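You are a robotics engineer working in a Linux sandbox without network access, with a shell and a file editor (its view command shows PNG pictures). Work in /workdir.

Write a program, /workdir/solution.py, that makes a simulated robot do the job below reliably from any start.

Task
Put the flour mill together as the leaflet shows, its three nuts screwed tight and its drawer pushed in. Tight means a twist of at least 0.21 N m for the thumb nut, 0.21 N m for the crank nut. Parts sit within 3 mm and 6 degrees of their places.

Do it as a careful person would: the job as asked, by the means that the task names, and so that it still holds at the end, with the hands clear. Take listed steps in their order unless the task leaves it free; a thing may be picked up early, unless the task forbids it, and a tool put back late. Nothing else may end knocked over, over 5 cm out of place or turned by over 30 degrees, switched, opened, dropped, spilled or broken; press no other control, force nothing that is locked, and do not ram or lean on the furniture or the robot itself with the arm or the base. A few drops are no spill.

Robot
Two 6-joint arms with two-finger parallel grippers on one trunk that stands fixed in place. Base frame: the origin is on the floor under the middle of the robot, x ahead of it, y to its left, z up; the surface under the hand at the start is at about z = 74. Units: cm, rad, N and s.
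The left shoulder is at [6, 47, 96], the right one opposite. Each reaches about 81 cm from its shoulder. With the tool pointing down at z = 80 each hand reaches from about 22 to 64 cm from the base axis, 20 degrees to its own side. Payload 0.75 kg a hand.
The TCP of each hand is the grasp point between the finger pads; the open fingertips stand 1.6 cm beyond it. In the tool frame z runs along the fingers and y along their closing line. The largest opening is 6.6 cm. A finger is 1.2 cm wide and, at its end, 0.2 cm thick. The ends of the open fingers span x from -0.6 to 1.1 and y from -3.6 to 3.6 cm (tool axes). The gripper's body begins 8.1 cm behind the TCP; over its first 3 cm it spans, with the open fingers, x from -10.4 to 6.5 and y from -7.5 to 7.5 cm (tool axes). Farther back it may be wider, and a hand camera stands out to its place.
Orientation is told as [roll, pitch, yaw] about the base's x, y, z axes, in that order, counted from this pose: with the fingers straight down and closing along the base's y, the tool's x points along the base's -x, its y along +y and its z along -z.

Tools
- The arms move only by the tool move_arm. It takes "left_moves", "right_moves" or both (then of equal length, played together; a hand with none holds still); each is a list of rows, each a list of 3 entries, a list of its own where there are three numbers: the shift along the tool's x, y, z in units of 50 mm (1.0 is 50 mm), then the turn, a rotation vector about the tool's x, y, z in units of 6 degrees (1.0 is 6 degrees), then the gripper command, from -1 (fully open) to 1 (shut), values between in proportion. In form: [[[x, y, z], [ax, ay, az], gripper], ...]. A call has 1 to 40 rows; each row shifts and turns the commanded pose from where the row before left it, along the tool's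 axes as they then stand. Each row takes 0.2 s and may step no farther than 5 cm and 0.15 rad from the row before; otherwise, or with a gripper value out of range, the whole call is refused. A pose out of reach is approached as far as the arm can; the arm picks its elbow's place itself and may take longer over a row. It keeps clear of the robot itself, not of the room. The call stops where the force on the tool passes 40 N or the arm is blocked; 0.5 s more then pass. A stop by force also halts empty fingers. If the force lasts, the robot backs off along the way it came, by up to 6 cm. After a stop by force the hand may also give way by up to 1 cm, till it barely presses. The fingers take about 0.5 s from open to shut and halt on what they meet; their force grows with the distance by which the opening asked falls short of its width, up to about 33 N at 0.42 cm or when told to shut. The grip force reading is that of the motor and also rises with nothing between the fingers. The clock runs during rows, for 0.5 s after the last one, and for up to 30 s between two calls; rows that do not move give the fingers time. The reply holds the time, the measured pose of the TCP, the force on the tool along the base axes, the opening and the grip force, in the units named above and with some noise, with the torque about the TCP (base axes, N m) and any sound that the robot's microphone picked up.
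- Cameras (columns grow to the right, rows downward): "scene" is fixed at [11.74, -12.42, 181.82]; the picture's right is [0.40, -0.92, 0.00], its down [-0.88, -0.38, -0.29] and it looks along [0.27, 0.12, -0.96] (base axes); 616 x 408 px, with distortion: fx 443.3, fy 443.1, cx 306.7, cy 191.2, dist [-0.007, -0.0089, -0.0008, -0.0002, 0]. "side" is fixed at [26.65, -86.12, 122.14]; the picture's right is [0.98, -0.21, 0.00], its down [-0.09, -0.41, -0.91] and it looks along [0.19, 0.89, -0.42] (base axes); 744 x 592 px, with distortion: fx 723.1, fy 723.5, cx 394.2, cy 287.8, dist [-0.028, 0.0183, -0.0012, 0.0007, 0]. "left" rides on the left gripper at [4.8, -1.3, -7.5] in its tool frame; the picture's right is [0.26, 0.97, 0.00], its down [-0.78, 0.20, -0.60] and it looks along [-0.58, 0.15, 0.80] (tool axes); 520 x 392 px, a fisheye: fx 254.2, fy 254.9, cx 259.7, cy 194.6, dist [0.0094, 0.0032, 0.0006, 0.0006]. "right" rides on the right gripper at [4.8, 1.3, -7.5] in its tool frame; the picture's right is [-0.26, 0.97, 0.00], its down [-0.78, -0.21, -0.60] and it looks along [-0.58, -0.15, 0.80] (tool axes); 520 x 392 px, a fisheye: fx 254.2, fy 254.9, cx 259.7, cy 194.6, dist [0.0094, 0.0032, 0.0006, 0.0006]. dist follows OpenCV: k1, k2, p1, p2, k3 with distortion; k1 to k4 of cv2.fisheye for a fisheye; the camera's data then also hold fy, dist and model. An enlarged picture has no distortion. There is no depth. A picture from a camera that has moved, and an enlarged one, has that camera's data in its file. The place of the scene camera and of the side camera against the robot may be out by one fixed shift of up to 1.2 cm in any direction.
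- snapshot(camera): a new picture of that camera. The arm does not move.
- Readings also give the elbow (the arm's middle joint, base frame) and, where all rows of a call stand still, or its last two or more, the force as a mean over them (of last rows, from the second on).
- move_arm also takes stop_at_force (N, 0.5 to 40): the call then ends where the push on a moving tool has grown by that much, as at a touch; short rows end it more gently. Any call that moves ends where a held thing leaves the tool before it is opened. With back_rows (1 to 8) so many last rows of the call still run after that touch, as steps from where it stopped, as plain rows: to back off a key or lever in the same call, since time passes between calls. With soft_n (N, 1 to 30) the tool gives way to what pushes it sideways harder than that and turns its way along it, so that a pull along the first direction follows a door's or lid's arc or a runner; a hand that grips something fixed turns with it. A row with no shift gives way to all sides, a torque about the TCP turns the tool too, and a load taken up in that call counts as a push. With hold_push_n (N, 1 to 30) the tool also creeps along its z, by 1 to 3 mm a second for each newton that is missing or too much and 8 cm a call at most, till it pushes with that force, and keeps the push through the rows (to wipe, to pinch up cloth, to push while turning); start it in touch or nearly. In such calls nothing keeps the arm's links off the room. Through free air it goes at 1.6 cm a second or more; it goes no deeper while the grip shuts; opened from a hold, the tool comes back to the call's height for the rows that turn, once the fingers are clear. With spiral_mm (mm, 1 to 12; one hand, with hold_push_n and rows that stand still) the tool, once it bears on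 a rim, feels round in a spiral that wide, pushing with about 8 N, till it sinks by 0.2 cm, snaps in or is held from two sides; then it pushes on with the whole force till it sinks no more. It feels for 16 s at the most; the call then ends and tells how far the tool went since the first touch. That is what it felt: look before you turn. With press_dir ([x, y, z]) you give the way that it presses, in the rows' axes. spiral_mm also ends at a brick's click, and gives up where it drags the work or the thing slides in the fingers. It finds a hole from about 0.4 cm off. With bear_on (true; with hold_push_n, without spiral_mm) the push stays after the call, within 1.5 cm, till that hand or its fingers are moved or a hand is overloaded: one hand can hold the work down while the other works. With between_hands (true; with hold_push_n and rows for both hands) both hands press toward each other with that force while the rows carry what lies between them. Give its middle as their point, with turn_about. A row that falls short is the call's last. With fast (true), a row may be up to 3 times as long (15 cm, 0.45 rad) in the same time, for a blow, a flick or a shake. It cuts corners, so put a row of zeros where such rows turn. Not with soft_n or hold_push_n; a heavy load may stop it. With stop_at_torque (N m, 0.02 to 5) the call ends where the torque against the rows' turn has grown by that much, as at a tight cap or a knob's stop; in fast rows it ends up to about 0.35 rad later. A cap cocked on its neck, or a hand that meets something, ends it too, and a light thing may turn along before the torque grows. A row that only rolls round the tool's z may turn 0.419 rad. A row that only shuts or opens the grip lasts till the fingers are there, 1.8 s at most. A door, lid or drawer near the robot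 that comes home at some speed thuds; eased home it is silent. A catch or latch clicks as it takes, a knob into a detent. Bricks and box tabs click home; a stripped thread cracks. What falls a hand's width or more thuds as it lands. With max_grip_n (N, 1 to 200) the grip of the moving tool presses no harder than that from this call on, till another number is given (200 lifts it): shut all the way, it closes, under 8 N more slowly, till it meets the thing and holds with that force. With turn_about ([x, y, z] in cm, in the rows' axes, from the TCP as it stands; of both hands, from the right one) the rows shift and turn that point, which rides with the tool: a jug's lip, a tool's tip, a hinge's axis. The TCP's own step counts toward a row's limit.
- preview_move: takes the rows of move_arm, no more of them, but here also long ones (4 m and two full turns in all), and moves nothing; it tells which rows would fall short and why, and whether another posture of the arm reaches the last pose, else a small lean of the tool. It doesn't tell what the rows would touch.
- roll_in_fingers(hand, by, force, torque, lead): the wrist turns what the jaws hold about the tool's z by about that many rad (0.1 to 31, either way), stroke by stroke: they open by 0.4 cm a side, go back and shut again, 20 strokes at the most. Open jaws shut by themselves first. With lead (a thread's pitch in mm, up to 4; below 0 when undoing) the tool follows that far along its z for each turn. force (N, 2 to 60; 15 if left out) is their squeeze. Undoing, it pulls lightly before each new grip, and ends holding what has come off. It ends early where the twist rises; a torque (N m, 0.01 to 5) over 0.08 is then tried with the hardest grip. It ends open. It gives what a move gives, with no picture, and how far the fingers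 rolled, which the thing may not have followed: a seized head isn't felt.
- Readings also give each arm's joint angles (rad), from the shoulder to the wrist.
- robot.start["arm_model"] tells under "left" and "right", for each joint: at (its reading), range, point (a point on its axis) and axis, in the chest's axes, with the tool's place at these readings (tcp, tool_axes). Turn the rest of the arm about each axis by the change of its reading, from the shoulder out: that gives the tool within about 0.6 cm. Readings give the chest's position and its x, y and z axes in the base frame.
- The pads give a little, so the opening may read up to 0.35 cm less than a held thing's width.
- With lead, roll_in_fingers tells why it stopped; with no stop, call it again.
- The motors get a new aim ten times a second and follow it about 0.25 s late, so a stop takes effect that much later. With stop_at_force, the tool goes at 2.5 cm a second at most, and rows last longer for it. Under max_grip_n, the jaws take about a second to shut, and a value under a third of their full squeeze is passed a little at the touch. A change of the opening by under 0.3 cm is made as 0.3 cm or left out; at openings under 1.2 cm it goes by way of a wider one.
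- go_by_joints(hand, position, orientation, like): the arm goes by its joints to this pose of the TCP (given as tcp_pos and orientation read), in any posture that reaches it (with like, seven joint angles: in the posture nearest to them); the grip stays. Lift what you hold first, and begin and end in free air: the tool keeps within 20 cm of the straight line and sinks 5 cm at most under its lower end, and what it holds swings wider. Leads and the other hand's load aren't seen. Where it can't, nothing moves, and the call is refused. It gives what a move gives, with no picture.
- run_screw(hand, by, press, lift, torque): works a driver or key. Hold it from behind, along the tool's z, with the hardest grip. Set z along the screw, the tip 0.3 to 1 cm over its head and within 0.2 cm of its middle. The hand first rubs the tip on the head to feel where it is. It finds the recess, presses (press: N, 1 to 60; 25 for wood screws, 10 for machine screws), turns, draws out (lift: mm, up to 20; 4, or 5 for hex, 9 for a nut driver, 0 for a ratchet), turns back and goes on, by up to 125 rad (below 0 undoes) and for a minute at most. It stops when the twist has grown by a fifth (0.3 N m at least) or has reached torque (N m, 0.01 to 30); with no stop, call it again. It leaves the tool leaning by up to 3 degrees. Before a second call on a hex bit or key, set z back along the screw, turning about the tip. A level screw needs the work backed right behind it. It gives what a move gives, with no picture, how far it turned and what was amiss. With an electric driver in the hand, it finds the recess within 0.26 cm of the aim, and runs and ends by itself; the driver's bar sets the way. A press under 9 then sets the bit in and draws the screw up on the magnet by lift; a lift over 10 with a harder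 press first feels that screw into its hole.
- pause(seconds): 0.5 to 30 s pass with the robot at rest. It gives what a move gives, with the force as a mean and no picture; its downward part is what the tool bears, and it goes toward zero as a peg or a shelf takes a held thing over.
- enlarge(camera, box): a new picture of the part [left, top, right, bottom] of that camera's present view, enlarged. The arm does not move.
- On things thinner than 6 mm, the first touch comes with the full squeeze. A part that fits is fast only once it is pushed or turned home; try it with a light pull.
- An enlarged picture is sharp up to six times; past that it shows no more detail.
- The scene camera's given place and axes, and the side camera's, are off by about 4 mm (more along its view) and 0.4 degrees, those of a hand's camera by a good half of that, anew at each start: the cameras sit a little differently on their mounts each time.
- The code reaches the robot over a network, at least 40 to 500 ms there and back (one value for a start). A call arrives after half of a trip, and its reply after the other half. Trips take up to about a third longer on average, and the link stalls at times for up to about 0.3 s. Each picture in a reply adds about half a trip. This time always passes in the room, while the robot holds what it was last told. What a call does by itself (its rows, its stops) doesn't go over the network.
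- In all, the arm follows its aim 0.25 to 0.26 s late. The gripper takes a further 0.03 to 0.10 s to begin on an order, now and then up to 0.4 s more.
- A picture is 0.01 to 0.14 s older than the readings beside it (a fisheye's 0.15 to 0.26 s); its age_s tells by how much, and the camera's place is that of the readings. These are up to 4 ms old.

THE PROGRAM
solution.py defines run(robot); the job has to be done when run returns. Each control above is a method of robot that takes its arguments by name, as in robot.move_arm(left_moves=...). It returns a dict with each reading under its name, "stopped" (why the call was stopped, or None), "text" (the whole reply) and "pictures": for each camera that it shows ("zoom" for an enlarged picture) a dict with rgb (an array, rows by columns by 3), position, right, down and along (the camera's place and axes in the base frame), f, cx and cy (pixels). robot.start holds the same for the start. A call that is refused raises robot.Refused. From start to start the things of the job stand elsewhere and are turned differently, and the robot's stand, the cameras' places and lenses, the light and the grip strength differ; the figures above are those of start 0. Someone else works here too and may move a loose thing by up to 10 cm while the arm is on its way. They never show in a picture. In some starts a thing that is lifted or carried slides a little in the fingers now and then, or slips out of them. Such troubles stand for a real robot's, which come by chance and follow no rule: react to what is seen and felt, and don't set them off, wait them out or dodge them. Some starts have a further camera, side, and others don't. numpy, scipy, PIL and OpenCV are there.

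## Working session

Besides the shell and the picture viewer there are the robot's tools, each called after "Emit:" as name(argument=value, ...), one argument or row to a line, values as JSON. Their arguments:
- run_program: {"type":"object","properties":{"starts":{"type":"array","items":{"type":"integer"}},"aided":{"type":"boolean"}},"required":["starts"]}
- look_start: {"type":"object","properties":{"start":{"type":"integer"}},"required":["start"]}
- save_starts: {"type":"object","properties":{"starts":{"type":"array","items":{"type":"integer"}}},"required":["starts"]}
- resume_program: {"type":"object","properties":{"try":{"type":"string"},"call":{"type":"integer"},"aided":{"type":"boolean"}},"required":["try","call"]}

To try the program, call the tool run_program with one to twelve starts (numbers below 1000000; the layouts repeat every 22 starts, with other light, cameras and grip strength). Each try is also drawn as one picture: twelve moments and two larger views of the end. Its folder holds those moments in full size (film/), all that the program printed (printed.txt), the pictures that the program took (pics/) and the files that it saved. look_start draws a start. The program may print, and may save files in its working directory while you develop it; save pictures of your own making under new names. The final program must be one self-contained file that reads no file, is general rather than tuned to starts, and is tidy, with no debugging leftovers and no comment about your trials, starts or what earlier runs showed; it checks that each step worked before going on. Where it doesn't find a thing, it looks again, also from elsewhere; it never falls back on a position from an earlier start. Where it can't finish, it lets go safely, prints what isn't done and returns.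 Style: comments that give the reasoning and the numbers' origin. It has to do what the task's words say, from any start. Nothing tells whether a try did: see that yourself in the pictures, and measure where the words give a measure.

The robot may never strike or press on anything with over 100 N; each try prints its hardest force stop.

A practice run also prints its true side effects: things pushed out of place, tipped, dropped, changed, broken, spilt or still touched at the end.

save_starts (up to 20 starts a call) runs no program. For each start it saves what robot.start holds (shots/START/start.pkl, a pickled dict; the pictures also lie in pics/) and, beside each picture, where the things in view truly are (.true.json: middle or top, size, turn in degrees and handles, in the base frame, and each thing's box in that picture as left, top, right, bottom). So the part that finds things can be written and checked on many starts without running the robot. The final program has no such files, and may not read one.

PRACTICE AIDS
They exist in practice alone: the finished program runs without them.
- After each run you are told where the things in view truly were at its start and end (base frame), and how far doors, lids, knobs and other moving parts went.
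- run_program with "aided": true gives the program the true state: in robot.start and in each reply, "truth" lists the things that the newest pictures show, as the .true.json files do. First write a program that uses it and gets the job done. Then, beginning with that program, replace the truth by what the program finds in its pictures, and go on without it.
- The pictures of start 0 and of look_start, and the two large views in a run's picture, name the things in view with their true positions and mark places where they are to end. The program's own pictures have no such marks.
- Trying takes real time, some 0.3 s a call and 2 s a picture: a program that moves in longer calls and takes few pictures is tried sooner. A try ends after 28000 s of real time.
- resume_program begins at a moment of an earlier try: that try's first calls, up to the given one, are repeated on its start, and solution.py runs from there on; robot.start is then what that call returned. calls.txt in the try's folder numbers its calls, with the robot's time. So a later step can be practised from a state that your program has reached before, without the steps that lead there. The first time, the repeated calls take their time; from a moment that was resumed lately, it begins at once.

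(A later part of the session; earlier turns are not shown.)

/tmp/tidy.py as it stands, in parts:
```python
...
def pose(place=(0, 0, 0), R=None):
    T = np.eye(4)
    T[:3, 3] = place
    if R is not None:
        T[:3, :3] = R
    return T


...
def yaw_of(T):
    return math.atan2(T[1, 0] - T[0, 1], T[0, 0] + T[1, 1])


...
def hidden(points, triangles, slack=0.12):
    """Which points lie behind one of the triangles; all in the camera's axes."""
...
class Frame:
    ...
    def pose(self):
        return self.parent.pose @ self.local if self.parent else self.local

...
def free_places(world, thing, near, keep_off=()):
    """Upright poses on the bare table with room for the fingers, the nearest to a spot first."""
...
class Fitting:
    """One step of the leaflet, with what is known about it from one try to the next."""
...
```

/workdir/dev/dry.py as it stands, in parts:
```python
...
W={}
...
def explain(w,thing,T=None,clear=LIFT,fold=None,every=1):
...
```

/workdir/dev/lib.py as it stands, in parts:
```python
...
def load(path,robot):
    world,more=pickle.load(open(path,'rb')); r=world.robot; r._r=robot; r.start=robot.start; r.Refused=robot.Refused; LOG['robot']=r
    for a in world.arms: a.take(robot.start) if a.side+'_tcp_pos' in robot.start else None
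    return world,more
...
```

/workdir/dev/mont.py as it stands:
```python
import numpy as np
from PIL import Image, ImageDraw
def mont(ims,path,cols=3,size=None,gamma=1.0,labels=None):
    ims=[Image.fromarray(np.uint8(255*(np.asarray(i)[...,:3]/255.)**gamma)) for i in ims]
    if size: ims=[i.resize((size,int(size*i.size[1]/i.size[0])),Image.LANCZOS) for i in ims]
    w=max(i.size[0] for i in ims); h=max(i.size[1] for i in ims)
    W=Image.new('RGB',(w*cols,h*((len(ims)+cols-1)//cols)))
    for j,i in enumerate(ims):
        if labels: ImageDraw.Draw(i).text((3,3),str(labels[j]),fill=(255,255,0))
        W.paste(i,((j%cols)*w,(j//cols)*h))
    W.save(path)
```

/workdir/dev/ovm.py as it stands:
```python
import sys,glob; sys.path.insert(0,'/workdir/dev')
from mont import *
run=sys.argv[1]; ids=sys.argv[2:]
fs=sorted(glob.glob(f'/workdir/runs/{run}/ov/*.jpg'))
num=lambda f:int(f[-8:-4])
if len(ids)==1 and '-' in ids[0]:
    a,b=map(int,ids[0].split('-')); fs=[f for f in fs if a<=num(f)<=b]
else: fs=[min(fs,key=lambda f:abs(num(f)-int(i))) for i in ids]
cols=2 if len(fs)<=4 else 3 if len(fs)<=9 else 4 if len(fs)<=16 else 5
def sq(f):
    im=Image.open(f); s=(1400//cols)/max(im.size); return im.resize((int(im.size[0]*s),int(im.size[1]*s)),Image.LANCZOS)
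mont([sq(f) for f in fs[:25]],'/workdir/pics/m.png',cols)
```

```bash
cd /workdir; awk '/##### drawer/,0' runs/050_start76/log.txt | cut -c1-150 | grep -v 'sink\|over ' | sed -n 1,75p; python3 dev/ovm.py 050_start76 925-948
```

```text
##### drawer clock 1097.5 cpu 133
== saved 887 drawer clock 1097.5
  take drawer right (90, 30) -2.13 0 0
   fit 893 drawer    ri f 254 sup 0.62 odd 2.1 n  658 d [-0.   1.8 -0.9  0.3 -0.   0. ] 0.05s
   fit 894 drawer    ri f 481 sup 0.61 odd 2.9 n  870 d [-0.1  0.5  0.1  0.3 -0.   0. ] 0.04s
   fit 897 drawer    ri f 417 sup 0.61 odd 1.3 n  853 d [ 0.3  0.3  0.1  0.1 -0.1  0. ] 0.07s
   fit 904 drawer    ri f 319 sup 0.59 odd 1.0 n  826 d [-0.   1.2  0.3 -0.1  0.  -0. ] 0.08s
   fit 907 leaflet   ri f 254 sup 0.83 odd 0.3 n   68 d [ 0.  -0.2 -0.2 -0.   0.  -0. ] 0.05s
   fit 907 mill      ri f 254 sup 0.62 odd 2.4 n  444 d [-1.3 -1.3  0.2  0.1 -0.1  0.1] 0.11s
   fit 908 drawer    ri f 343 sup 0.61 odd 0.3 n  833 d [-0.   0.   0.   0.  -0.1 -0. ] 0.08s
   fit 908 mill      ri f 343 sup 0.75 odd 1.6 n  359 d [-0.2  0.6  0.1  0.1  0.   0. ] 0.06s
  gate 9.5
   fit 912 drawer    ri f 343 sup 0.60 odd 0.1 n  834 d [-0.  0. -0.  0.  0. -0.] 0.08s
   fit 912 mill      ri f 343 sup 0.75 odd 1.2 n  344 d [-0.1  0.1  0.3  0.1 -0.   0. ] 0.06s
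   seat [0.01 0.04 4.21] [ 0.09 -0.02  0.32]
   fit 924 mill      ri f 461 sup 0.70 odd 0.8 n  400 d [-0.2  0.  -0.2 -0.  -0.  -0. ] 0.10s
   fit 924 drawer    ri f 461 sup 0.49 odd 3.9 n  673 d [-0.1 -1.6 -3.3  5.  -0.1  0. ] 0.07s
   check drawer 0.02 -0.08 4.37 5.1 0
   fit 928 leaflet   ri f 254 sup 0.79 odd 1.6 n  100 d [-0.1  0.9  0.7  0.1 -0.   0. ] 0.03s
   fit 928 mill      ri f 254 sup 0.57 odd 1.3 n  461 d [-0.2 -0.6  0.2  0.1 -0.   0. ] 0.10s
   fit 929 mill      ri f 699 sup 0.63 odd 1.5 n  355 d [-0.1  0.5  0.1  0.1  0.   0. ] 0.07s
   fit 929 mill      ri f 699 sup 0.68 odd 0.9 n  351 d [-0.9  0.8  0.   0.1  0.  -0. ] 0.09s
   fit 929 drawer    ri f 699 sup 0.35 odd 3.3 n  561 d [-0.7 -0.2 -0.5  0.5 -0.1 -0.1] 0.09s
   fit 929 drawer    ri f 699 sup 0.51 odd 2.9 n  584 d [-0.7  1.3 -1.1  5.1  0.1 -0. ] 0.06s
   fit 932 mill      ri f 659 sup 0.74 odd 1.3 n  316 d [-0.5 -0.1  0.   0.1 -0.   0. ] 0.11s
   fit 932 drawer    ri f 659 sup 0.49 odd 4.1 n  464 d [ 0.5  0.2  0.2 -0.2 -0.1  0. ] 0.04s
   fit 940 mill      ri f 436 sup 0.66 odd 1.3 n  319 d [ 0.  -0.1  0.2  0.1 -0.1 -0. ] 0.11s
   fit 940 drawer    ri f 436 sup 0.47 odd 4.0 n  313 d [ 0.4 -2.4  2.   0.1  0.1 -0.3] 0.04s
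   drawer 2.0 True [ 0.04 -0.23  0.2 ]
   fit 944 mill      ri f 435 sup 0.66 odd 1.1 n  321 d [ 0.1  0.3 -0.1  0.  -0.1 -0. ] 0.11s
   fit 944 drawer    ri f 435 sup 0.49 odd 3.6 n  334 d [ 0.2 -2.2  1.9  0.2  0.2 -0.1] 0.04s
   drawer 5.0 True [ 0.02 -0.21  0.19]
   fit 948 mill      ri f 437 sup 0.66 odd 1.0 n  325 d [-0.   0.3  0.1  0.1 -0.1 -0. ] 0.10s
   fit 948 drawer    ri f 437 sup 0.49 odd 4.0 n  309 d [ 0.1 -2.4  2.2  0.3  0.1 -0.1] 0.04s
   drawer 9.0 True [ 0.01 -0.23  0.21]
!! the drawer does not go home call 948 clock 1175.1
      truth: flour drawer [47.1, -8.4, 77.4] yaw 9.0 tilt 0
drawer: the drawer does not go home; trying again
   fit 953 leaflet   ri f 254 sup 0.68 odd 0.5 n  100 d [-0.1  0.1  0.1 -0.  -0.   0.1] 0.03s
   fit 953 mill      ri f 254 sup 0.51 odd 0.8 n  431 d [ 0.1 -0.1 -0.1  0.   0.   0. ] 0.09s
   fit 954 mill      ri f 699 sup 0.55 odd 1.5 n  350 d [-0.1  0.2  0.1 -0.   0.  -0. ] 0.08s
   fit 954 drawer    ri f 699 sup 0.46 odd 3.1 n  329 d [-0.5  0.7 -0.1  0.1  0.   0.1] 0.04s
   fit 954 drawer    ri f 699 sup 0.62 odd 2.5 n  326 d [-0.9  2.2 -1.8 -0.5  0.   0.3] 0.04s
   fit 957 mill      ri f 665 sup 0.65 odd 1.6 n  353 d [-0.3 -0.1  0.1  0.1 -0.  -0. ] 0.11s
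   fit 957 drawer    ri f 665 sup 0.53 odd 2.0 n  374 d [ 0.4  0.1 -0.   0.  -0.   0. ] 0.04s
   fit 963 mill      ri f 449 sup 0.66 odd 0.8 n  329 d [-0.1  0.2  0.   0.  -0.  -0. ] 0.12s
   fit 963 drawer    ri f 449 sup 0.47 odd 3.9 n  314 d [-0.  -2.4  2.1  0.2  0.1 -0.1] 0.04s
   drawer 2.0 True [-0.   -0.23  0.2 ]
   fit 967 mill      ri f 447 sup 0.66 odd 0.7 n  324 d [-0.1  0.1  0.   0.  -0.  -0. ] 0.11s
   fit 967 drawer    ri f 447 sup 0.44 odd 3.5 n  314 d [-0.  -2.3  1.6 -0.3  0.  -0.3] 0.04s
   drawer 5.0 True [ 0.   -0.22  0.16]
   fit 971 mill      ri f 442 sup 0.67 odd 0.6 n  324 d [-0.   0.2  0.   0.  -0.   0. ] 0.11s
   fit 971 drawer    ri f 442 sup 0.46 odd 4.0 n  308 d [-0.1 -2.5  2.1  0.2  0.1 -0.1] 0.04s
   drawer 9.0 True [-0.01 -0.24  0.21]
!! the drawer does not go home call 971 clock 1202.0
drawer: the drawer does not go home; trying again
   fit 976 leaflet   ri f 254 sup 0.68 odd 0.7 n  100 d [-0.2  0.2  0.1 -0.  -0.   0.1] 0.03s
   fit 976 leaflet   ri f 254 sup 0.74 odd 2.5 n   99 d [ 7.4  0.7 -0.3 -0.  -0.1  0.2] 0.03s
   fit 976 mill      ri f 254 sup 0.52 odd 1.0 n  435 d [ 0.1 -0.   0.3  0.1  0.   0. ] 0.10s
   fit 977 mill      ri f 701 sup 0.55 odd 2.2 n  347 d [-0.2  0.3  0.1 -0.   0.   0.1] 0.08s
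   fit 977 drawer    ri f 701 sup 0.46 odd 2.9 n  330 d [-0.4  0.8 -0.3 -0.   0.   0.1] 0.04s
   fit 977 drawer    ri f 701 sup 0.60 odd 2.4 n  326 d [-0.7  2.2 -1.8 -0.5  0.1  0.3] 0.05s
   fit 980 mill      ri f 662 sup 0.67 odd 1.5 n  343 d [-0.2 -0.1 -0.3  0.1 -0.  -0. ] 0.11s
   fit 980 drawer    ri f 662 sup 0.55 odd 1.8 n  374 d [ 0.3  0.3 -0.2  0.   0.   0. ] 0.04s
   fit 988 mill      ri f 439 sup 0.67 odd 1.2 n  321 d [-0.1  0.3  0.3  0.  -0.1  0. ] 0.12s
   fit 988 drawer    ri f 439 sup 0.47 odd 3.2 n  328 d [-0.5 -2.   1.3 -0.5  0.1 -0.5] 0.04s
   drawer 2.0 True [-0.05 -0.19  0.13]
   fit 992 mill      ri f 441 sup 0.66 odd 0.9 n  321 d [-0.   0.2 -0.1  0.  -0.  -0. ] 0.12s
   fit 992 drawer    ri f 441 sup 0.47 odd 3.3 n  324 d [-0.3 -2.1  1.7 -0.1  0.2 -0.1] 0.05s
   drawer 5.0 True [-0.03 -0.2   0.17]
   fit 996 mill      ri f 434 sup 0.68 odd 0.4 n  319 d [-0.   0.1  0.1  0.  -0.  -0. ] 0.13s
   fit 996 drawer    ri f 434 sup 0.48 odd 3.6 n  336 d [-0.3 -2.2  1.9  0.1  0.2 -0.2] 0.05s
   drawer 9.0 True [-0.03 -0.21  0.18]
!! the drawer does not go home call 996 clock 1230.4
drawer: the drawer does not go home; trying again
```

View /workdir/pics/m.png

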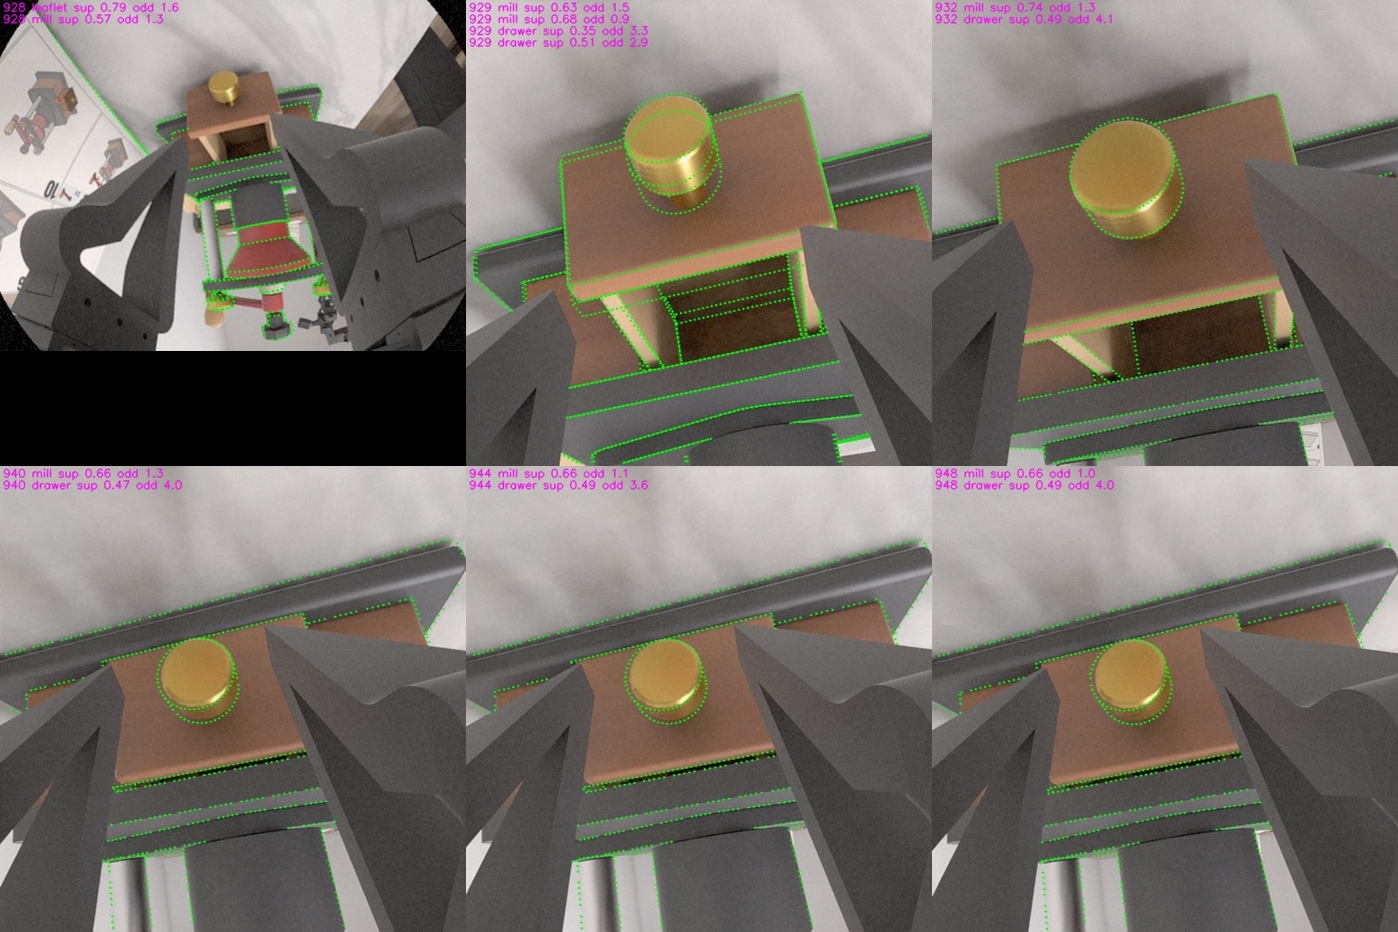

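```bash
cd /workdir; cat dev/dry.py; ls runs/050_start77/state runs/050_start78/state; awk '/##### bridge/,0' runs/050_start77/log.txt | cut -c1-150 | head -40
```

```text
"""The whole program without physics: the arms go where they are told.  dry.py SEED[:step] ...; env SHAKE=n moves things at random."""
import sys; sys.path.insert(0,'/workdir/dev')
import lib, layouts, traceback
from lib import *
class Fake:
    def __init__(s,start): s.start=start; s.clock=0
    def __getstate__(s): return dict(clock=s.clock)
W={}
def follow(s,path,free=True,push=None,point=None):
    s.q=np.array(path[-1]); s._pose=None; s.aim=s.q.copy(); s.robot.clock+=0.2*len(path)+0.8
    nut=[t for t in W['w'].things if 'nut' in t.kind and t.parent is W['w'].base]
    s.reply=dict(s.reply); s.reply[s.side+'_moment']=[0,0,0.5*(s.opening==0 and any(t.local[2,3]<{'thumb nut':17.37,'crank nut':20.31}[t.kind] for t in nut))]
def inch(s,way,point,free=True): follow(s,[s.need(shifted(s.pose,way))])
def grip(s,opening,**k): s.opening=min(opening,WIDEST); s.gap=s.opening; s.robot.clock+=1.5
Arm.follow,Arm.inch,Arm.grip=follow,inch,grip
Arm.rest=Arm.relax=Arm.settle=lambda s:None
World.shoot=lambda s,*a,**k:1
def see(s,p,t,moves=()): t.support=1; return True
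World.see=see; World.set_camera=lambda s,a:None
def shut(arm,thing,width): arm.opening=0; arm.gap=width
lib.shut_on=shut; lib.has_width=lambda a,w:True; lib.PITCH=0.6
def find(w):
    W['w']=w; seed=W['seed']
    if not w.things:
        tr=list(layouts.truth_of(seed)); get=lambda n:[t for t in tr if t['name']==n]
        if not get('mill parts board'):
            br,sp=true_pose(get('bridge bar')[0]),true_pose(get('spindle')[0])
            B=min((spun(br,a)@pose((3,7.5,0)) for a in (0,math.pi)),key=lambda B:norm(apply(B,(7,7,0))[:2]-sp[:2,3]))
            tr.append(dict(name='mill parts board',centre=B[:3,3],foot_top_z=[74,76],yaw=yaw_of(B)/DEG,tilt=0))
        if seed==10: tr.append(dict(name='flour mill leaflet',centre=[65.8,-25.8,0],foot_top_z=[74,0],yaw=-90,tilt=0))
        truth_find(w,tr)
        if os.environ.get('SHAKE'): shake(w,seed+1000*int(os.environ['SHAKE']))
        points=np.concatenate([apply(t.pose,t.cloud) for t in w.things if t.kind!='leaflet'])
        lib.fence_off(w,points[:,:2],w.base.pose[0,3]-(17 if seed==10 else 21),min(points[:,1].min()-1,[-59,-56,-65,-51,-51,-69,-65,-50,-54,-65,-71,-71,-56,-61,-62,-60,-70,-60,-56,-52,-59,-61][seed%22]))
    for t in w.things: t.known=True
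def shake(w,seed):
    rng=np.random.default_rng(seed)
    for a in w.arms: a.hidden[:]=rng.normal(size=len(HIDDEN))*HIDDEN; a._pose=None
    for t in w.things:
        if t.kind in ('housing','hopper','crank','drawer','thumb nut'):
            for _ in range(50):
                T=shifted(t.pose@pose(t.mesh.middle*(1,1,0))@flat(0,0,0,rng.uniform(0,6.28))@pose(-t.mesh.middle*(1,1,0)),np.r_[rng.uniform(-7,7,2),0]); p=apply(T,t.cloud)[:,:2]
                o=cKDTree(np.concatenate([apply(u.pose,u.cloud)[:,:2] for u in w.things if u is not t]))
                if p[:,0].min()>25.5 and o.query(p)[0].min()>1.5: t.reset(None,T,PUSHED[0]); break
lib.find_all=find; lib.TRIES=1; lib.get_bearings=lambda w:None
t0=[time.process_time()]
def note(*a):
    if a[0].strip().split()[0] in ('take','aside','base','swing','crank','#####'):
        if a[0]=='#####':
            os.makedirs('/tmp/dry',exist_ok=True)
            for arm in a[2].arms: arm.reply={k:v for k,v in arm.reply.items() if k!='pictures'}
            for c in a[2].cameras.values(): c.lens=None
            pickle.dump(a[2],open('/tmp/dry/%d_%s.pkl'%(W['seed'],a[1].replace(' ','_')),'wb')); a=(a[1],)
        print('  ',*[x.round(0) if isinstance(x,np.ndarray) else x for x in a],'(%.0fs)'%(time.process_time()-t0[0]),flush=True); t0[0]=time.process_time()
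lib.note=note
_W=World.__init__; ALL=list(STEPS); _prepare=lib.prepare; _place=lib.place_base
def get(seed,step):
    w=W['w']=pickle.load(open('/tmp/dry/%d_%s.pkl'%(seed,step),'rb')); W['seed']=seed; return w
def dry(seed,step=None):
    W['seed']=seed; r=Fake(pickle.load(open(f'/workdir/shots/{seed}/start.pkl','rb')))
    def init(s,r): _W(s,r); W['w']=s
    World.__init__=init; lib.World=World; lib.STEPS=ALL; lib.prepare=_prepare; lib.place_base=_place
    if step:
        w=get(seed,step); r=w.robot; lib.World=lambda r:w; lib.prepare=lib.place_base=lambda w:None
        lib.STEPS=ALL[[s.name.replace(' ','_') for s in ALL].index(step):]
    if os.environ.get('BASE'): lib.STEPS=[]; lib.turn_crank=lambda *a:None
    print('=== layout',seed)
    try: lib.run(r)
    except Exception: traceback.print_exc(file=sys.stdout)
    print('clock %.0f'%r.clock)
def why(arm,space,poses,gap):
    out=[]
    for T in poses:
        q=arm.angles_for(T)
        if q is None:
            q,b=unchain(shifted(T,-arm.shoulder)); return 'far%.1f'%b if b else 'j'+''.join(str(k) for k in np.flatnonzero((q<LEAST)|(q>MOST)))
    for k,T in enumerate(poses):
        q=arm.angles_for(T); r=space.hand_room(T,q,gap,most=2.0,low=1.0)
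        if r<0.45:
            h=np.concatenate([apply(T,arm.palm_cloud),apply(T,finger_cloud(round(gap,1)))]); d,i=space.tree.query(h)
            if off_shelf(h)<=r+1e-6: return 'shelf'
            if off_shelf(link_spine(arm,q))-LINK_RADIUS<=r+1e-6: return 'shelfL'
            p=space.tree.data[i[d.argmin()]]; return 'room%d(%d,%d,%d)'%(k,*p)
    return '%.1f'%ease(space,poses,gap)
def explain(w,thing,T=None,clear=LIFT,fold=None,every=1):
    T=thing.pose if T is None else T
    for arm in w.arms:
        space=Space(w,arm,without=(thing,w.other(arm))); c=collections.Counter()
        for hold,turn in itertools.product(holds(thing.kind),turns(fold or KINDS[thing.kind].fold)):
            hand=spun(T,turn)@hand_on(thing.kind,hold)
            r=why(arm,space,[hand,backed(hand,HOVER/2),backed(hand,HOVER),shifted(hand,clear/2),shifted(hand,clear)],open_for(thing.kind))
            if not r.startswith('far') or float(r[3:])<2: c[hold,round(turn/DEG),r]+=1
        print(arm.side,thing.kind,T[:3,3],round(yaw_of(T)/DEG),*['%s/%d:%s'%(k[0],k[1],k[2]) for k in list(c)[::every]])
if __name__=='__main__':
    for s in sys.argv[1:]: dry(int(s.split(':')[0]),(s.split(':')+[None])[1])
runs/050_start77/state:
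0121_lower_bushing.pkl
0155_spindle.pkl
0188_cone_burr.pkl
0277_burr_housing.pkl
0346_first_spacer.pkl
0416_second_spacer.pkl
0475_hopper.pkl
0519_bridge.pkl

runs/050_start78/state:
0171_lower_bushing.pkl
0205_spindle.pkl
0237_cone_burr.pkl
0286_burr_housing.pkl
0357_first_spacer.pkl
0395_second_spacer.pkl
0434_hopper.pkl
0479_bridge.pkl
0561_upper_bushing.pkl
0599_first_thumb_nut.pkl
0630_second_thumb_nut.pkl
0669_crank.pkl
##### bridge clock 876.8 cpu 108
== saved 519 bridge clock 876.8
!! no hand can get at the bridge call 519 clock 876.8
bridge: no hand can get at the bridge; trying again
!! no hand can get at the bridge call 520 clock 886.2
bridge: no hand can get at the bridge; trying again
!! no hand can get at the bridge call 520 clock 886.2
bridge: no hand can get at the bridge; trying again
!! no hand can get at the bridge call 520 clock 886.2
bridge: no hand can get at the bridge; trying again
!! no hand can get at the bridge call 520 clock 886.2
bridge: no hand can get at the bridge; trying again
!! no hand can get at the bridge call 520 clock 886.2
Stopped: no hand can get at the bridge. Not done: bridge, upper bushing, first thumb nut, second thumb nut, crank, crank nut, drawer.
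calls 521 clock 921.6 cpu 145
```

```bash
cd /workdir; export OMP_NUM_THREADS=1; cat > /tmp/t1.py <<'E'
import sys; sys.path.insert(0,'/workdir/dev')
from dry import *
for p,k in (('runs/050_start77/state/0519_bridge.pkl','bridge'),('runs/050_start78/state/0669_crank.pkl','crank')):
    w,_=pickle.load(open(p,'rb')); W['w']=w
    for t in w.things: print(t.kind,t.pose[:3,3],round(yaw_of(t.pose)/DEG))
    explain(w,w.all(k)[0])
    print([a.hidden.round(3)[:17] for a in w.arms])
E
python3 /tmp/t1.py
```

```text
base [50.3  -5.08 74.01] -92
board [46.39 19.37 74.01] 97
leaflet [ 67.49 -31.07  74.  ] -90
drawer [ 50.69 -49.03  73.97] -150
crank [ 40.37 -22.45  74.  ] 137
bridge [38.69 21.52 76.68] -83
crank nut [40.51  9.57 76.03] -82
spindle [50.32 -5.09 79.87] -49
bushing [46.06 22.41 75.94] -84
thumb nut [ 40.01 -11.71  73.99] -61
thumb nut [35.4  -6.84 73.99] 0
left bridge [38.69 21.52 76.68] -83 (0, 35)/0:-0.8 (0, 35)/180:-0.4 (0, 25)/0:-0.7 (0, 25)/180:-0.4 (0, 42)/0:-0.8 (0, 42)/180:-0.7 (0, 15)/0:-0.3 (0, 15)/180:-0.4 (0, 47)/0:-0.8 (0, 47)/180:-1.9
right bridge [38.69 21.52 76.68] -83
[array([-0.01,  0.  , -0.01,  0.04, -0.02,  0.  , -0.  , -0.  , -0.  ,  0.08,  0.03, -1.59,  0.61, -0.12, -0.  ,  0.  , -0.  ]), array([-0.  ,  0.  ,  0.  ,  0.04,  0.01,  0.09,  0.  , -0.  , -0.  ,  0.22,  0.09, -0.17, -0.01,  0.2 , -0.  , -0.  , -0.  ])]
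base [54.19  0.67 74.03] -110
board [54.35 32.61 74.  ] 81
leaflet [ 72.75 -17.48  73.97] -93
drawer [ 50.76 -41.81  74.01] 29
crank [ 53.27 -13.67  74.03] 158
crank nut [45.98 24.86 76.03] -99
spindle [54.19  0.68 79.91] -134
left crank [ 53.27 -13.67  74.03] 158
right crank [ 53.27 -13.67  74.03] 158 (0, 30)/0:far1.8 (0, 22)/0:far0.2 (0, 12)/0:room4(53,-5,91) (0, 0)/0:room0(51,-4,85) (180, 22)/0:room0(51,-4,85) (180, 12)/0:room0(52,-5,87) (180, 0)/0:room0(52,-5,85)
[array([ 0.  ,  0.  ,  0.01, -0.06, -0.06, -0.  , -0.  , -0.  , -0.  ,  0.13, -0.06,  0.35, -0.2 ,  0.07, -0.  ,  0.  ,  0.  ]), array([-0.01, -0.  ,  0.  , -0.03,  0.04,  0.02,  0.  , -0.  ,  0.  ,  0.17,  0.05,  0.5 , -0.43, -0.15, -0.01, -0.01, -0.  ])]
```

```bash
cd /workdir; export OMP_NUM_THREADS=1; cat > /tmp/t1.py <<'E'
import sys; sys.path.insert(0,'/workdir/dev')
from dry import *
w,_=pickle.load(open('runs/050_start77/state/0519_bridge.pkl','rb')); W['w']=w
t=w.all('bridge')[0]
print(w.table.points[w.table.vertices].round(0).tolist())
pl=list(free_places(w,t,MIDDLE)); print(len(pl),[ (p[:2,3].round(0).tolist(),round(yaw_of(p)/DEG)) for p in pl[:20]])
f=Fitting(w,STEPS[7]); f.thing=t
explain(w,t,*f.course)
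for p in pl[:3]: explain(w,t,p)
E
python3 /tmp/t1.py
```

```text
[[56.0, -53.0], [61.0, 9.0], [61.0, 9.0], [59.0, 29.0], [58.0, 33.0], [58.0, 33.0], [58.0, 33.0], [57.0, 33.0], [40.0, 31.0], [37.0, 31.0], [37.0, 31.0], [37.0, 31.0], [36.0, 31.0], [36.0, 31.0], [34.0, 20.0], [33.0, -16.0], [34.0, -33.0], [34.0, -39.0], [35.0, -39.0], [35.0, -39.0], [35.0, -40.0], [35.0, -40.0], [35.0, -40.0], [35.0, -40.0], [39.0, -44.0], [51.0, -56.0], [52.0, -56.0], [55.0, -54.0], [56.0, -53.0]]
162 [([49.0, -18.0], 0), ([46.0, -21.0], 135), ([49.0, -21.0], 135), ([49.0, -21.0], 158), ([46.0, -24.0], 45), ([46.0, -24.0], 68), ([46.0, -24.0], 90), ([46.0, -24.0], 112), ([40.0, -27.0], 158), ([49.0, -24.0], 23), ([49.0, -24.0], 45), ([49.0, -24.0], 68), ([49.0, -24.0], 90), ([49.0, -24.0], 112), ([49.0, -24.0], 135), ([43.0, -27.0], 23), ([43.0, -27.0], 45), ([46.0, -27.0], 23), ([46.0, -27.0], 45), ([46.0, -27.0], 68)]
left bridge [50.26 -5.08 90.37] -92 (0, 35)/0:far0.9 (0, 42)/0:j (0, 47)/0:j
right bridge [50.26 -5.08 90.37] -92 (0, 35)/180:-0.2 (0, 25)/180:-0.9 (0, 42)/180:-0.2 (0, 15)/180:j2 (0, 47)/180:-0.3
left bridge [ 49. -18.  74.] 0
right bridge [ 49. -18.  74.] 0 (0, 35)/0:-2.1 (0, 35)/180:far1.4 (0, 25)/0:-1.7 (0, 25)/180:j12 (0, 42)/0:-2.2 (0, 15)/0:room0(49,-10,85) (0, 15)/180:room0(49,-10,85) (0, 47)/0:-2.5
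left bridge [ 46. -21.  74.] 135
right bridge [ 46. -21.  74.] 135 (0, 35)/0:-0.3 (0, 35)/180:room0(45,-11,80) (0, 25)/0:-0.3 (0, 25)/180:-0.7 (0, 42)/0:-0.4 (0, 42)/180:room0(44,-10,80) (0, 15)/0:-0.2 (0, 15)/180:-0.3 (0, 47)/0:-0.5 (0, 47)/180:room0(40,-12,75)
left bridge [ 49. -21.  74.] 135
right bridge [ 49. -21.  74.] 135 (0, 35)/0:-0.3 (0, 35)/180:room0(49,-11,85) (0, 25)/0:-0.3 (0, 25)/180:room0(49,-10,84) (0, 42)/0:-0.4 (0, 42)/180:room0(49,-10,81) (0, 15)/0:-0.2 (0, 15)/180:room0(50,-11,85) (0, 47)/0:-1.1 (0, 47)/180:room0(47,-12,80)
```

```bash
cd /workdir; cat src/10_math.py; grep -n 'def \|^class ' src/20_mesh.py src/30_vision.py; sed -n '/^class Mesh/,/def prism/p' src/20_mesh.py; cat dev/ed.py
```

```text
import collections
import contextlib
import functools
import itertools
import math

import cv2
import numpy as np
from scipy.spatial import ConvexHull, cKDTree

# ---------------------------------------------------------------------------
# Poses: 4 x 4 matrices, in cm and rad
# ---------------------------------------------------------------------------

DEG = math.pi / 180
UP = np.array([0.0, 0.0, 1.0])
FINGERS_DOWN = np.diag([-1.0, 1.0, -1.0])  # the tool's axes at roll = pitch = yaw = 0
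TABLE = 74.0                               # the table top's height, from the task


def norm(v):
    return float(np.linalg.norm(v))


def unit(v):
    v = np.asarray(v, float)
    return v / np.maximum(np.linalg.norm(v, axis=-1, keepdims=True), 1e-12)


def wrap(angle, period=2 * math.pi):
    return (angle + period / 2) % period - period / 2


def rot(vector):
    return cv2.Rodrigues(np.asarray(vector, float))[0]


def rot_vector(R):
    sine = np.array([R[2, 1] - R[1, 2], R[0, 2] - R[2, 0], R[1, 0] - R[0, 1]]) / 2
    cosine = (R[0, 0] + R[1, 1] + R[2, 2] - 1) / 2
    if cosine < -0.9:
        return cv2.Rodrigues(np.ascontiguousarray(R[:3, :3]))[0].ravel()
    size = norm(sine)
    return sine if size < 1e-9 else sine * (math.atan2(size, cosine) / size)


def pose(place=(0, 0, 0), R=None):
    T = np.eye(4)
    T[:3, 3] = place
    if R is not None:
        T[:3, :3] = R
    return T


def flat(x, y, z, yaw=0.0):
    """The pose of something that stands upright."""
    return pose((x, y, z), rot((0, 0, yaw)))


def inverse(T):
    return pose(-T[:3, :3].T @ T[:3, 3], T[:3, :3].T)


def twist(six):
    """Shift and rotation vector as a pose."""
    return pose(six[:3], rot(six[3:]))


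def untwist(T):
    return np.concatenate([T[:3, 3], rot_vector(T)])


def apply(T, points):
    return np.asarray(points, float) @ T[:3, :3].T + T[:3, 3]


def shifted(T, by):
    return pose(T[:3, 3] + by, T[:3, :3])


def between(A, B, share):
    """The pose that lies this share of the straight way from A to B."""
    turn = rot_vector(A[:3, :3].T @ B[:3, :3])
    return pose(A[:3, 3] + share * (B[:3, 3] - A[:3, 3]), A[:3, :3] @ rot(share * turn))


def yaw_of(T):
    return math.atan2(T[1, 0] - T[0, 1], T[0, 0] + T[1, 1])


def lean_of(T):
    return math.acos(min(1.0, max(-1.0, T[2, 2])))


def tool_axes(heading, tilt, roll=0.0):
    """Fingers down, then swung out by `tilt` toward `heading`; they close level."""
    return rot((0, 0, heading)) @ rot((0, -tilt, 0)) @ FINGERS_DOWN @ rot((0, 0, roll))


def from_rpy(rpy):
    return rot((0, 0, rpy[2])) @ rot((0, rpy[1], 0)) @ rot((rpy[0], 0, 0)) @ FINGERS_DOWN


def to_rpy(R):
    R = R[:3, :3] @ FINGERS_DOWN
    return [math.atan2(R[2, 1], R[2, 2]), -math.asin(min(1.0, max(-1.0, R[2, 0]))),
            math.atan2(R[1, 0], R[0, 0])]



def adjoint(T):
    """Takes a twist in a child's axes to its parent's, T being the child's pose there."""
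    (x, y, z), R = T[:3, 3], T[:3, :3]
    A = np.zeros((6, 6))
    A[:3, :3] = A[3:, 3:] = R
    A[:3, 3:] = np.array([[0, -z, y], [z, 0, -x], [-y, x, 0]]) @ R
    return A


def spun(T, angle):
    """The pose turned about its own z."""
    return T @ flat(0, 0, 0, angle)


def raised(T, by):
    return shifted(T, by * UP)


def sigmas(shift, turn):
    """Six standard deviations; each half is given as one number or three, the turns in degrees."""
    return np.concatenate([np.broadcast_to(shift, 3), np.broadcast_to(turn, 3) * DEG])


class Trouble(Exception):
    """A step cannot go on as it was planned."""
src/20_mesh.py:6:def circle(radius, x=0.0, y=0.0, n=32):
src/20_mesh.py:13:def rectangle(width, depth, corner=0.0, x=0.0, y=0.0):
src/20_mesh.py:22:def at_height(outline, z):
src/20_mesh.py:26:class Mesh:
src/20_mesh.py:29:    def __init__(self):
src/20_mesh.py:34:    def _add_edges(self, a, b, n0, n1, crease):
src/20_mesh.py:39:    def loft(self, rings, place=None, creases=True, edges=True):
src/20_mesh.py:57:    def lathe(self, profile, x=0.0, y=0.0, n=32, **how):
src/20_mesh.py:61:    def prism(self, outline, low, high, bevel=0.0, **how):
src/20_mesh.py:70:    def lines(self, starts, ends, normal):
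src/20_mesh.py:76:    def mark(self, outline, z):
src/20_mesh.py:81:    def hull(self, points):
src/20_mesh.py:91:    def joined(self, other, T):
src/20_mesh.py:100:    def middle(self):
src/20_mesh.py:104:    def radius(self):
src/20_mesh.py:107:    def cloud(self, spacing=0.6):
src/30_vision.py:6:class Picture:
src/30_vision.py:9:    def __init__(self, data):
src/30_vision.py:21:    def project(self, points):
src/30_vision.py:39:    def ray(self, pixels):
src/30_vision.py:52:    def holds(self, pixels, margin=3):
src/30_vision.py:58:    def blurred(self, sigma):
src/30_vision.py:63:    def fields(self, shrink):
src/30_vision.py:82:    def edges_across(self, pixels, normals, reach):
src/30_vision.py:102:def hidden(points, triangles, slack=0.12):
src/30_vision.py:126:def outline(picture, mesh, T, screens=None, spacing=6.0, most=700, margin=3):
src/30_vision.py:153:def in_picture(picture, T, points, directions):
src/30_vision.py:160:def slide(layers, pixels, reach, shrink):
src/30_vision.py:172:def slide_scores(picture, pixels, normals, reach, shrink):
src/30_vision.py:179:def pixel_slopes(picture, T, points, normals):
src/30_vision.py:188:def snap(offsets, clearness, moved, sigma):
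class Mesh:
    """Triangles, and edges with the normals of the two faces that meet there."""

    def __init__(self):
        self.triangles = np.zeros((0, 3, 3))
        self.edges = np.zeros((0, 4, 3))   # start, end, normal, normal
        self.crease = np.zeros(0, bool)    # shows also where it is not part of the outline

    def _add_edges(self, a, b, n0, n1, crease):
        keep = np.linalg.norm(a - b, axis=-1) > 1e-6
        self.edges = np.concatenate([self.edges, np.stack([a, b, n0, n1], -2)[keep]])
        self.crease = np.concatenate([self.crease, np.broadcast_to(crease, keep.shape)[keep]])

    def loft(self, rings, place=None, creases=True, edges=True):
        """A skin over counter-clockwise rings, listed from the underside up and over the top."""
        P = np.array(rings, float)
        if place is not None:
            P = apply(place, P)
        Q = np.roll(P, -1, 1)
        normal = unit(np.cross(Q[1:] - P[:-1], P[1:] - Q[:-1]))
        new = np.concatenate([np.stack([P[:-1], Q[:-1], Q[1:]], 2).reshape(-1, 3, 3),
                              np.stack([P[:-1], Q[1:], P[1:]], 2).reshape(-1, 3, 3)])
        area = np.linalg.norm(np.cross(new[:, 1] - new[:, 0], new[:, 2] - new[:, 0]), axis=1)
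        self.triangles = np.concatenate([self.triangles, new[area > 1e-8]])
        if edges:
            for a, b, n0, n1 in ((P[1:-1], Q[1:-1], normal[:-1], normal[1:]),
                                 (P[:-1], P[1:], np.roll(normal, 1, 1), normal)):
                sharp = (n0 * n1).sum(-1) < math.cos(32 * DEG)
                self._add_edges(a, b, n0, n1, sharp & creases)
        return self

    def lathe(self, profile, x=0.0, y=0.0, n=32, **how):
        """A turned part from its (radius, height) profile."""
        return self.loft([at_height(circle(r, x, y, n), z) for r, z in profile], **how)

    def prism(self, outline, low, high, bevel=0.0, **how):
def sub(f,a,b,n=1):
    f='/workdir/src/'+f if not f.startswith('/') else f
    s=open(f).read(); assert s.count(a)>=1,(f,a); open(f,'w').write(s.replace(a,b) if n==0 else s.replace(a,b,n))
```

```bash
cd /workdir; awk '/##### second thumb/,/##### crank /' runs/050_start76/log.txt | cut -c1-130 | sed -n 1,12p; awk '/##### first thumb/,/##### crank /' runs/050_start76/log.txt | cut -c1-130 | grep -v '   fit' | head -70; awk '/##### crank cl/,/##### crank nut/' runs/050_start68/log.txt | cut -c1-130 | grep -v 'over ' | sed -n '/gate 1.77/,/take/p'
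```

```text
##### second thumb nut clock 826.8 cpu 122
== saved 664 second_thumb_nut clock 826.8
  take thumb nut right (0, 35) -0.45 270 15
   fit 668 leaflet   ri f 254 sup 0.69 odd 1.9 n  107 d [ 0.1 -0.7 -2.1 -0.2  0.1 -0. ] 0.03s
   fit 668 thumb nut ri f 254 sup 0.67 odd 1.5 n  170 d [ 0.9  0.6  0.1 -0.1  0.  -0. ] 0.01s
   fit 669 thumb nut ri f1188 sup 0.72 odd 3.6 n  323 d [-0.3  0.2  0.8 -0.2 -0.2 -0. ] 0.05s
   fit 672 thumb nut ri f1213 sup 0.76 odd 1.5 n  410 d [-0.3 -0.4  0.1  0.  -0.1  0. ] 0.06s
   fit 678 thumb nut ri f1017 sup 0.77 odd 0.6 n  398 d [-0.1 -0.5  0.4  0.5 -0.4  0.4] 0.05s
   fit 681 mill      ri f 254 sup 0.62 odd 1.9 n  259 d [-1.1  0.1  0.1 -0.1  0.1  0.2] 0.07s
   fit 681 mill      ri f 254 sup 0.69 odd 0.9 n  259 d [-1.6 -0.7  0.3 -0.1 -0.   1.2] 0.04s
   fit 682 thumb nut ri f 677 sup 0.72 odd 0.6 n  263 d [ 0.1 -0.  -0.1 -0.   0.  -0.1] 0.06s
   fit 682 mill      ri f 677 sup 0.77 odd 5.3 n  169 d [ 0.5  0.2  0.6 -0.1 -0.1 -0.6] 0.03s
##### first thumb nut clock 777.4 cpu 119
== saved 626 first_thumb_nut clock 777.4
  take thumb nut right (0, 35) -0.49 0 75
  gate 1.64
      over [ 0.   -0.02  2.26] [0.11 0.61 0.07]
      over [0.07 0.04 1.87] [-0.06  0.41  0.01]
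      sink 1.87 -> 1.57 push 0 [0.01 0.05 1.59] [0.17 0.59 0.18] [-6.4, -3.8, -0.8]
      sink 1.59 -> 1.29 push 0 [ 0.04 -0.    1.29] [0.26 0.82 0.25] [-4.7, -4.1, -0.4]
      sink 1.29 -> 0.79 push 0 [ 0.02 -0.02  0.8 ] [-0.13  0.38  0.11] [2.0, 1.7, 2.4]
      sink 0.80 -> 0.40 push 0 [ 0.05 -0.06  0.66] [-0.03  0.32  0.06] [-5.3, -5.2, 2.7]
      sink 0.66 -> 0.40 push 0 [ 0.07 -0.07  0.65] [-0.01  0.15  0.07] [0.4, -2.7, 10.2]
      sink 0.65 -> 0.40 push 2 [ 0.05 -0.06  0.66] [-0.1  -0.03  0.01] [5.8, 5.7, 1.2]
      sink 0.66 -> 0.40 push 3 [ 0.06 -0.07  0.64] [-0.09 -0.15 -0.16] [2.4, 1.8, 11.5]
   seat [ 0.06 -0.07  0.64] [-0.09 -0.15 -0.16]
   check first thumb nut 0.01 -0.07 0.68 1.0 75
      truth: thumb nut [41.3, -7.1, 92.7] yaw -162.0 tilt 0
##### second thumb nut clock 826.8 cpu 122
== saved 664 second_thumb_nut clock 826.8
  take thumb nut right (0, 35) -0.45 270 15
  gate 1.64
      sink 1.95 -> 1.65 push 0 [0.11 0.01 2.24] [-0.15  0.24  0.63] [-6.1, -7.9, -1.9]
      sink 2.24 -> 1.94 push 2 [-0.1   0.06  2.08] [-0.03  0.46 -0.02] [8.7, 10.2, -0.3]
      sink 2.08 -> 1.78 push 2 [-0.11  0.04  1.95] [ 0.06  0.46 -0.18] [1.5, 1.0, 2.8]
      sink 1.95 -> 1.65 push 2 [-0.13  0.08  1.82] [0.15 0.47 0.01] [1.9, 1.8, 2.6]
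      sink 1.82 -> 1.52 push 2 [-0.14  0.07  1.72] [0.15 0.47 0.01] [-0.1, 0.1, 2.4]
      sink 1.72 -> 1.42 push 2 [-0.12  0.08  1.63] [0.16 0.35 0.13] [1.8, 0.4, 4.4]
      sink 1.63 -> 1.33 push 2 [-0.07  0.08  1.62] [0.16 0.24 0.13] [1.6, 1.5, 4.0]
      wiggle [-0.23  0.05  1.66] [-0.06  0.72 -0.66]
   blocked at 1.6622093135457447
      over [0.06 0.1  3.22] [-0.09 -0.    0.04]
      over [0.05 0.13 3.24] [-0.18 -0.    0.15]
      sink 3.24 -> 2.94 push 0 [0.04 0.12 3.23] [-0.19  0.11  0.09] [-0.1, 0.8, 0.4]
      sink 3.23 -> 2.93 push 2 [-0.06  0.15  3.17] [ 0.22  0.3  -0.19] [5.0, 5.4, -2.1]
      wiggle [-0.09  0.1   3.1 ] [ 0.12  0.58 -0.32]
   blocked at 3.1041643527553333
      over [0.04 0.15 4.49] [ 0.12 -0.13 -0.06]
      over [0.07 0.11 4.62] [ 0.02 -0.02 -0.07]
      sink 4.62 -> 4.32 push 0 [0.08 0.1  4.62] [ 0.02 -0.02 -0.07] [2.6, 2.6, 1.2]
      sink 4.62 -> 4.32 push 2 [0.01 0.06 4.55] [-0.09  0.32 -0.15] [9.0, 9.9, -0.6]
      wiggle [-0.1   0.03  4.39] [-0.15  0.6  -0.36]
   blocked at 4.388197293463406
      over [0.06 0.16 5.66] [0.14 0.04 0.05]
      over [0.07 0.16 5.67] [0.14 0.04 0.05]
      sink 5.67 -> 5.37 push 0 [0.07 0.16 5.66] [0.14 0.04 0.05] [0.8, 2.1, 0.5]
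      sink 5.66 -> 5.36 push 2 [-0.02  0.08  5.44] [ 0.12  0.37 -0.47] [9.6, 9.4, 0.8]
      sink 5.44 -> 5.14 push 2 [-0.04  0.09  5.36] [ 0.22  0.26 -0.4 ] [7.4, 8.6, -0.3]
      wiggle [-0.33  0.11  5.22] [ 0.24  0.95 -0.37]
   blocked at 5.219913860770632
      over [0.05 0.15 6.53] [ 0.04 -0.44  0.14]
      over [0.05 0.15 6.51] [ 0.04 -0.45  0.14]
      sink 6.51 -> 6.21 push 0 [0.05 0.14 6.49] [ 0.04 -0.44  0.14] [-0.6, -0.1, 0.6]
      sink 6.49 -> 6.19 push 2 [-0.33  0.02  5.9 ] [-0.13  1.22 -0.  ] [-5.9, -7.3, -2.1]
      sink 5.90 -> 5.60 push 2 [-0.11  0.02  5.7 ] [ 0.13  0.41 -0.39] [9.0, 10.7, 0.6]
      sink 5.70 -> 5.40 push 2 [-0.07  0.06  5.7 ] [ 0.23  0.24 -0.32] [9.5, 10.0, 0.6]
      wiggle [-0.09  0.17  5.53] [-0.11  0.52 -0.22]
   blocked at 5.530725368047044
      over [0.07 0.15 6.73] [ 0.06 -0.33  0.19]
      over [0.06 0.1  6.71] [ 0.06 -0.33  0.19]
      sink 6.71 -> 6.41 push 0 [-0.02  0.07  6.71] [ 0.06 -0.16  0.19] [0.2, 0.9, -4.0]
      sink 6.71 -> 6.41 push 2 [-0.17 -0.04  6.2 ] [-0.08  0.69 -0.29] [-6.4, -7.6, -3.6]
      sink 6.20 -> 5.90 push 2 [-0.06 -0.06  6.28] [-0.16  0.28 -0.35] [6.4, 7.0, 0.7]
      wiggle [-0.04  0.25  6.26] [ 0.06  0.64 -0.08]
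   blocked at 6.262745667062447
      over [-0.02  0.2   7.56] [-0.01 -0.24  0.18]
      over [-0.04  0.21  7.68] [ 0.09 -0.24  0.13]
      sink 7.68 -> 7.38 push 0 [-0.09  0.17  7.7 ] [-0.01 -0.07  0.06] [-0.3, 1.4, -4.2]
      sink 7.70 -> 7.40 push 2 [-0.2   0.16  7.27] [-0.09  0.62  0.14] [-5.7, -6.5, -2.0]
      sink 7.27 -> 6.97 push 2 [-0.13  0.21  7.3 ] [ 0.2   0.39 -0.18] [8.3, 10.4, 0.9]
      wiggle [-0.24  0.34  7.19] [0.19 0.56 0.05]
   blocked at 7.185290522243207
  gate 1.77
   fit 719 crank     ri f 254 sup 0.64 odd 0.3 n  247 d [-0.  -0.   0.  -0.1  0.  -0.1] 0.06s
   fit 719 mill      ri f 254 sup 0.44 odd 0.8 n  310 d [-0.1 -0.2 -0.1 -0.  -0.  -0.1] 0.09s
   fit 719 spindle   ri f 254 sup 0.51 odd 0.2 n   31 d [-0. -0.  0.  0. -0. -0.] 0.02s
      sink 1.90 -> 1.60 push 0 [ 0.04 -0.01  1.69] [-0.51 -0.43  0.16] [-4.1, -3.2, -0.4]
      sink 1.69 -> 1.39 push 0 [-0.02 -0.02  1.4 ] [-0.51 -0.6   0.15] [-4.0, -4.4, -1.0]
      sink 1.40 -> 0.10 push 0 [-0.07 -0.01  0.26] [ 0.14  0.13 -0.02] [2.4, 1.1, 4.3]
   seat [-0.11 -0.01  0.15] [0.15 0.47 0.08]
   fit 728 mill      ri f 381 sup 0.46 odd 3.4 n  352 d [ 0.3 -0.6 -0.2  0.   0.1 -0.3] 0.13s
   fit 728 crank     ri f 381 sup 0.58 odd 3.8 n  306 d [ 3.6  0.1  1.3 -0.2  4.4 -0.5] 0.07s
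   check crank 0.19 -0.0 0.27 4.8 -49
!! the crank is not home call 728 clock 1026.9
      truth: crank [42.0, -11.5, 95.1] yaw -138.0 tilt 5
crank: the crank is not home; trying again
   check crank 0.19 -0.0 0.27 4.8 -49
!! the crank is not home call 728 clock 1026.9
  take crank right (180, 22) -0.61 0 0
```

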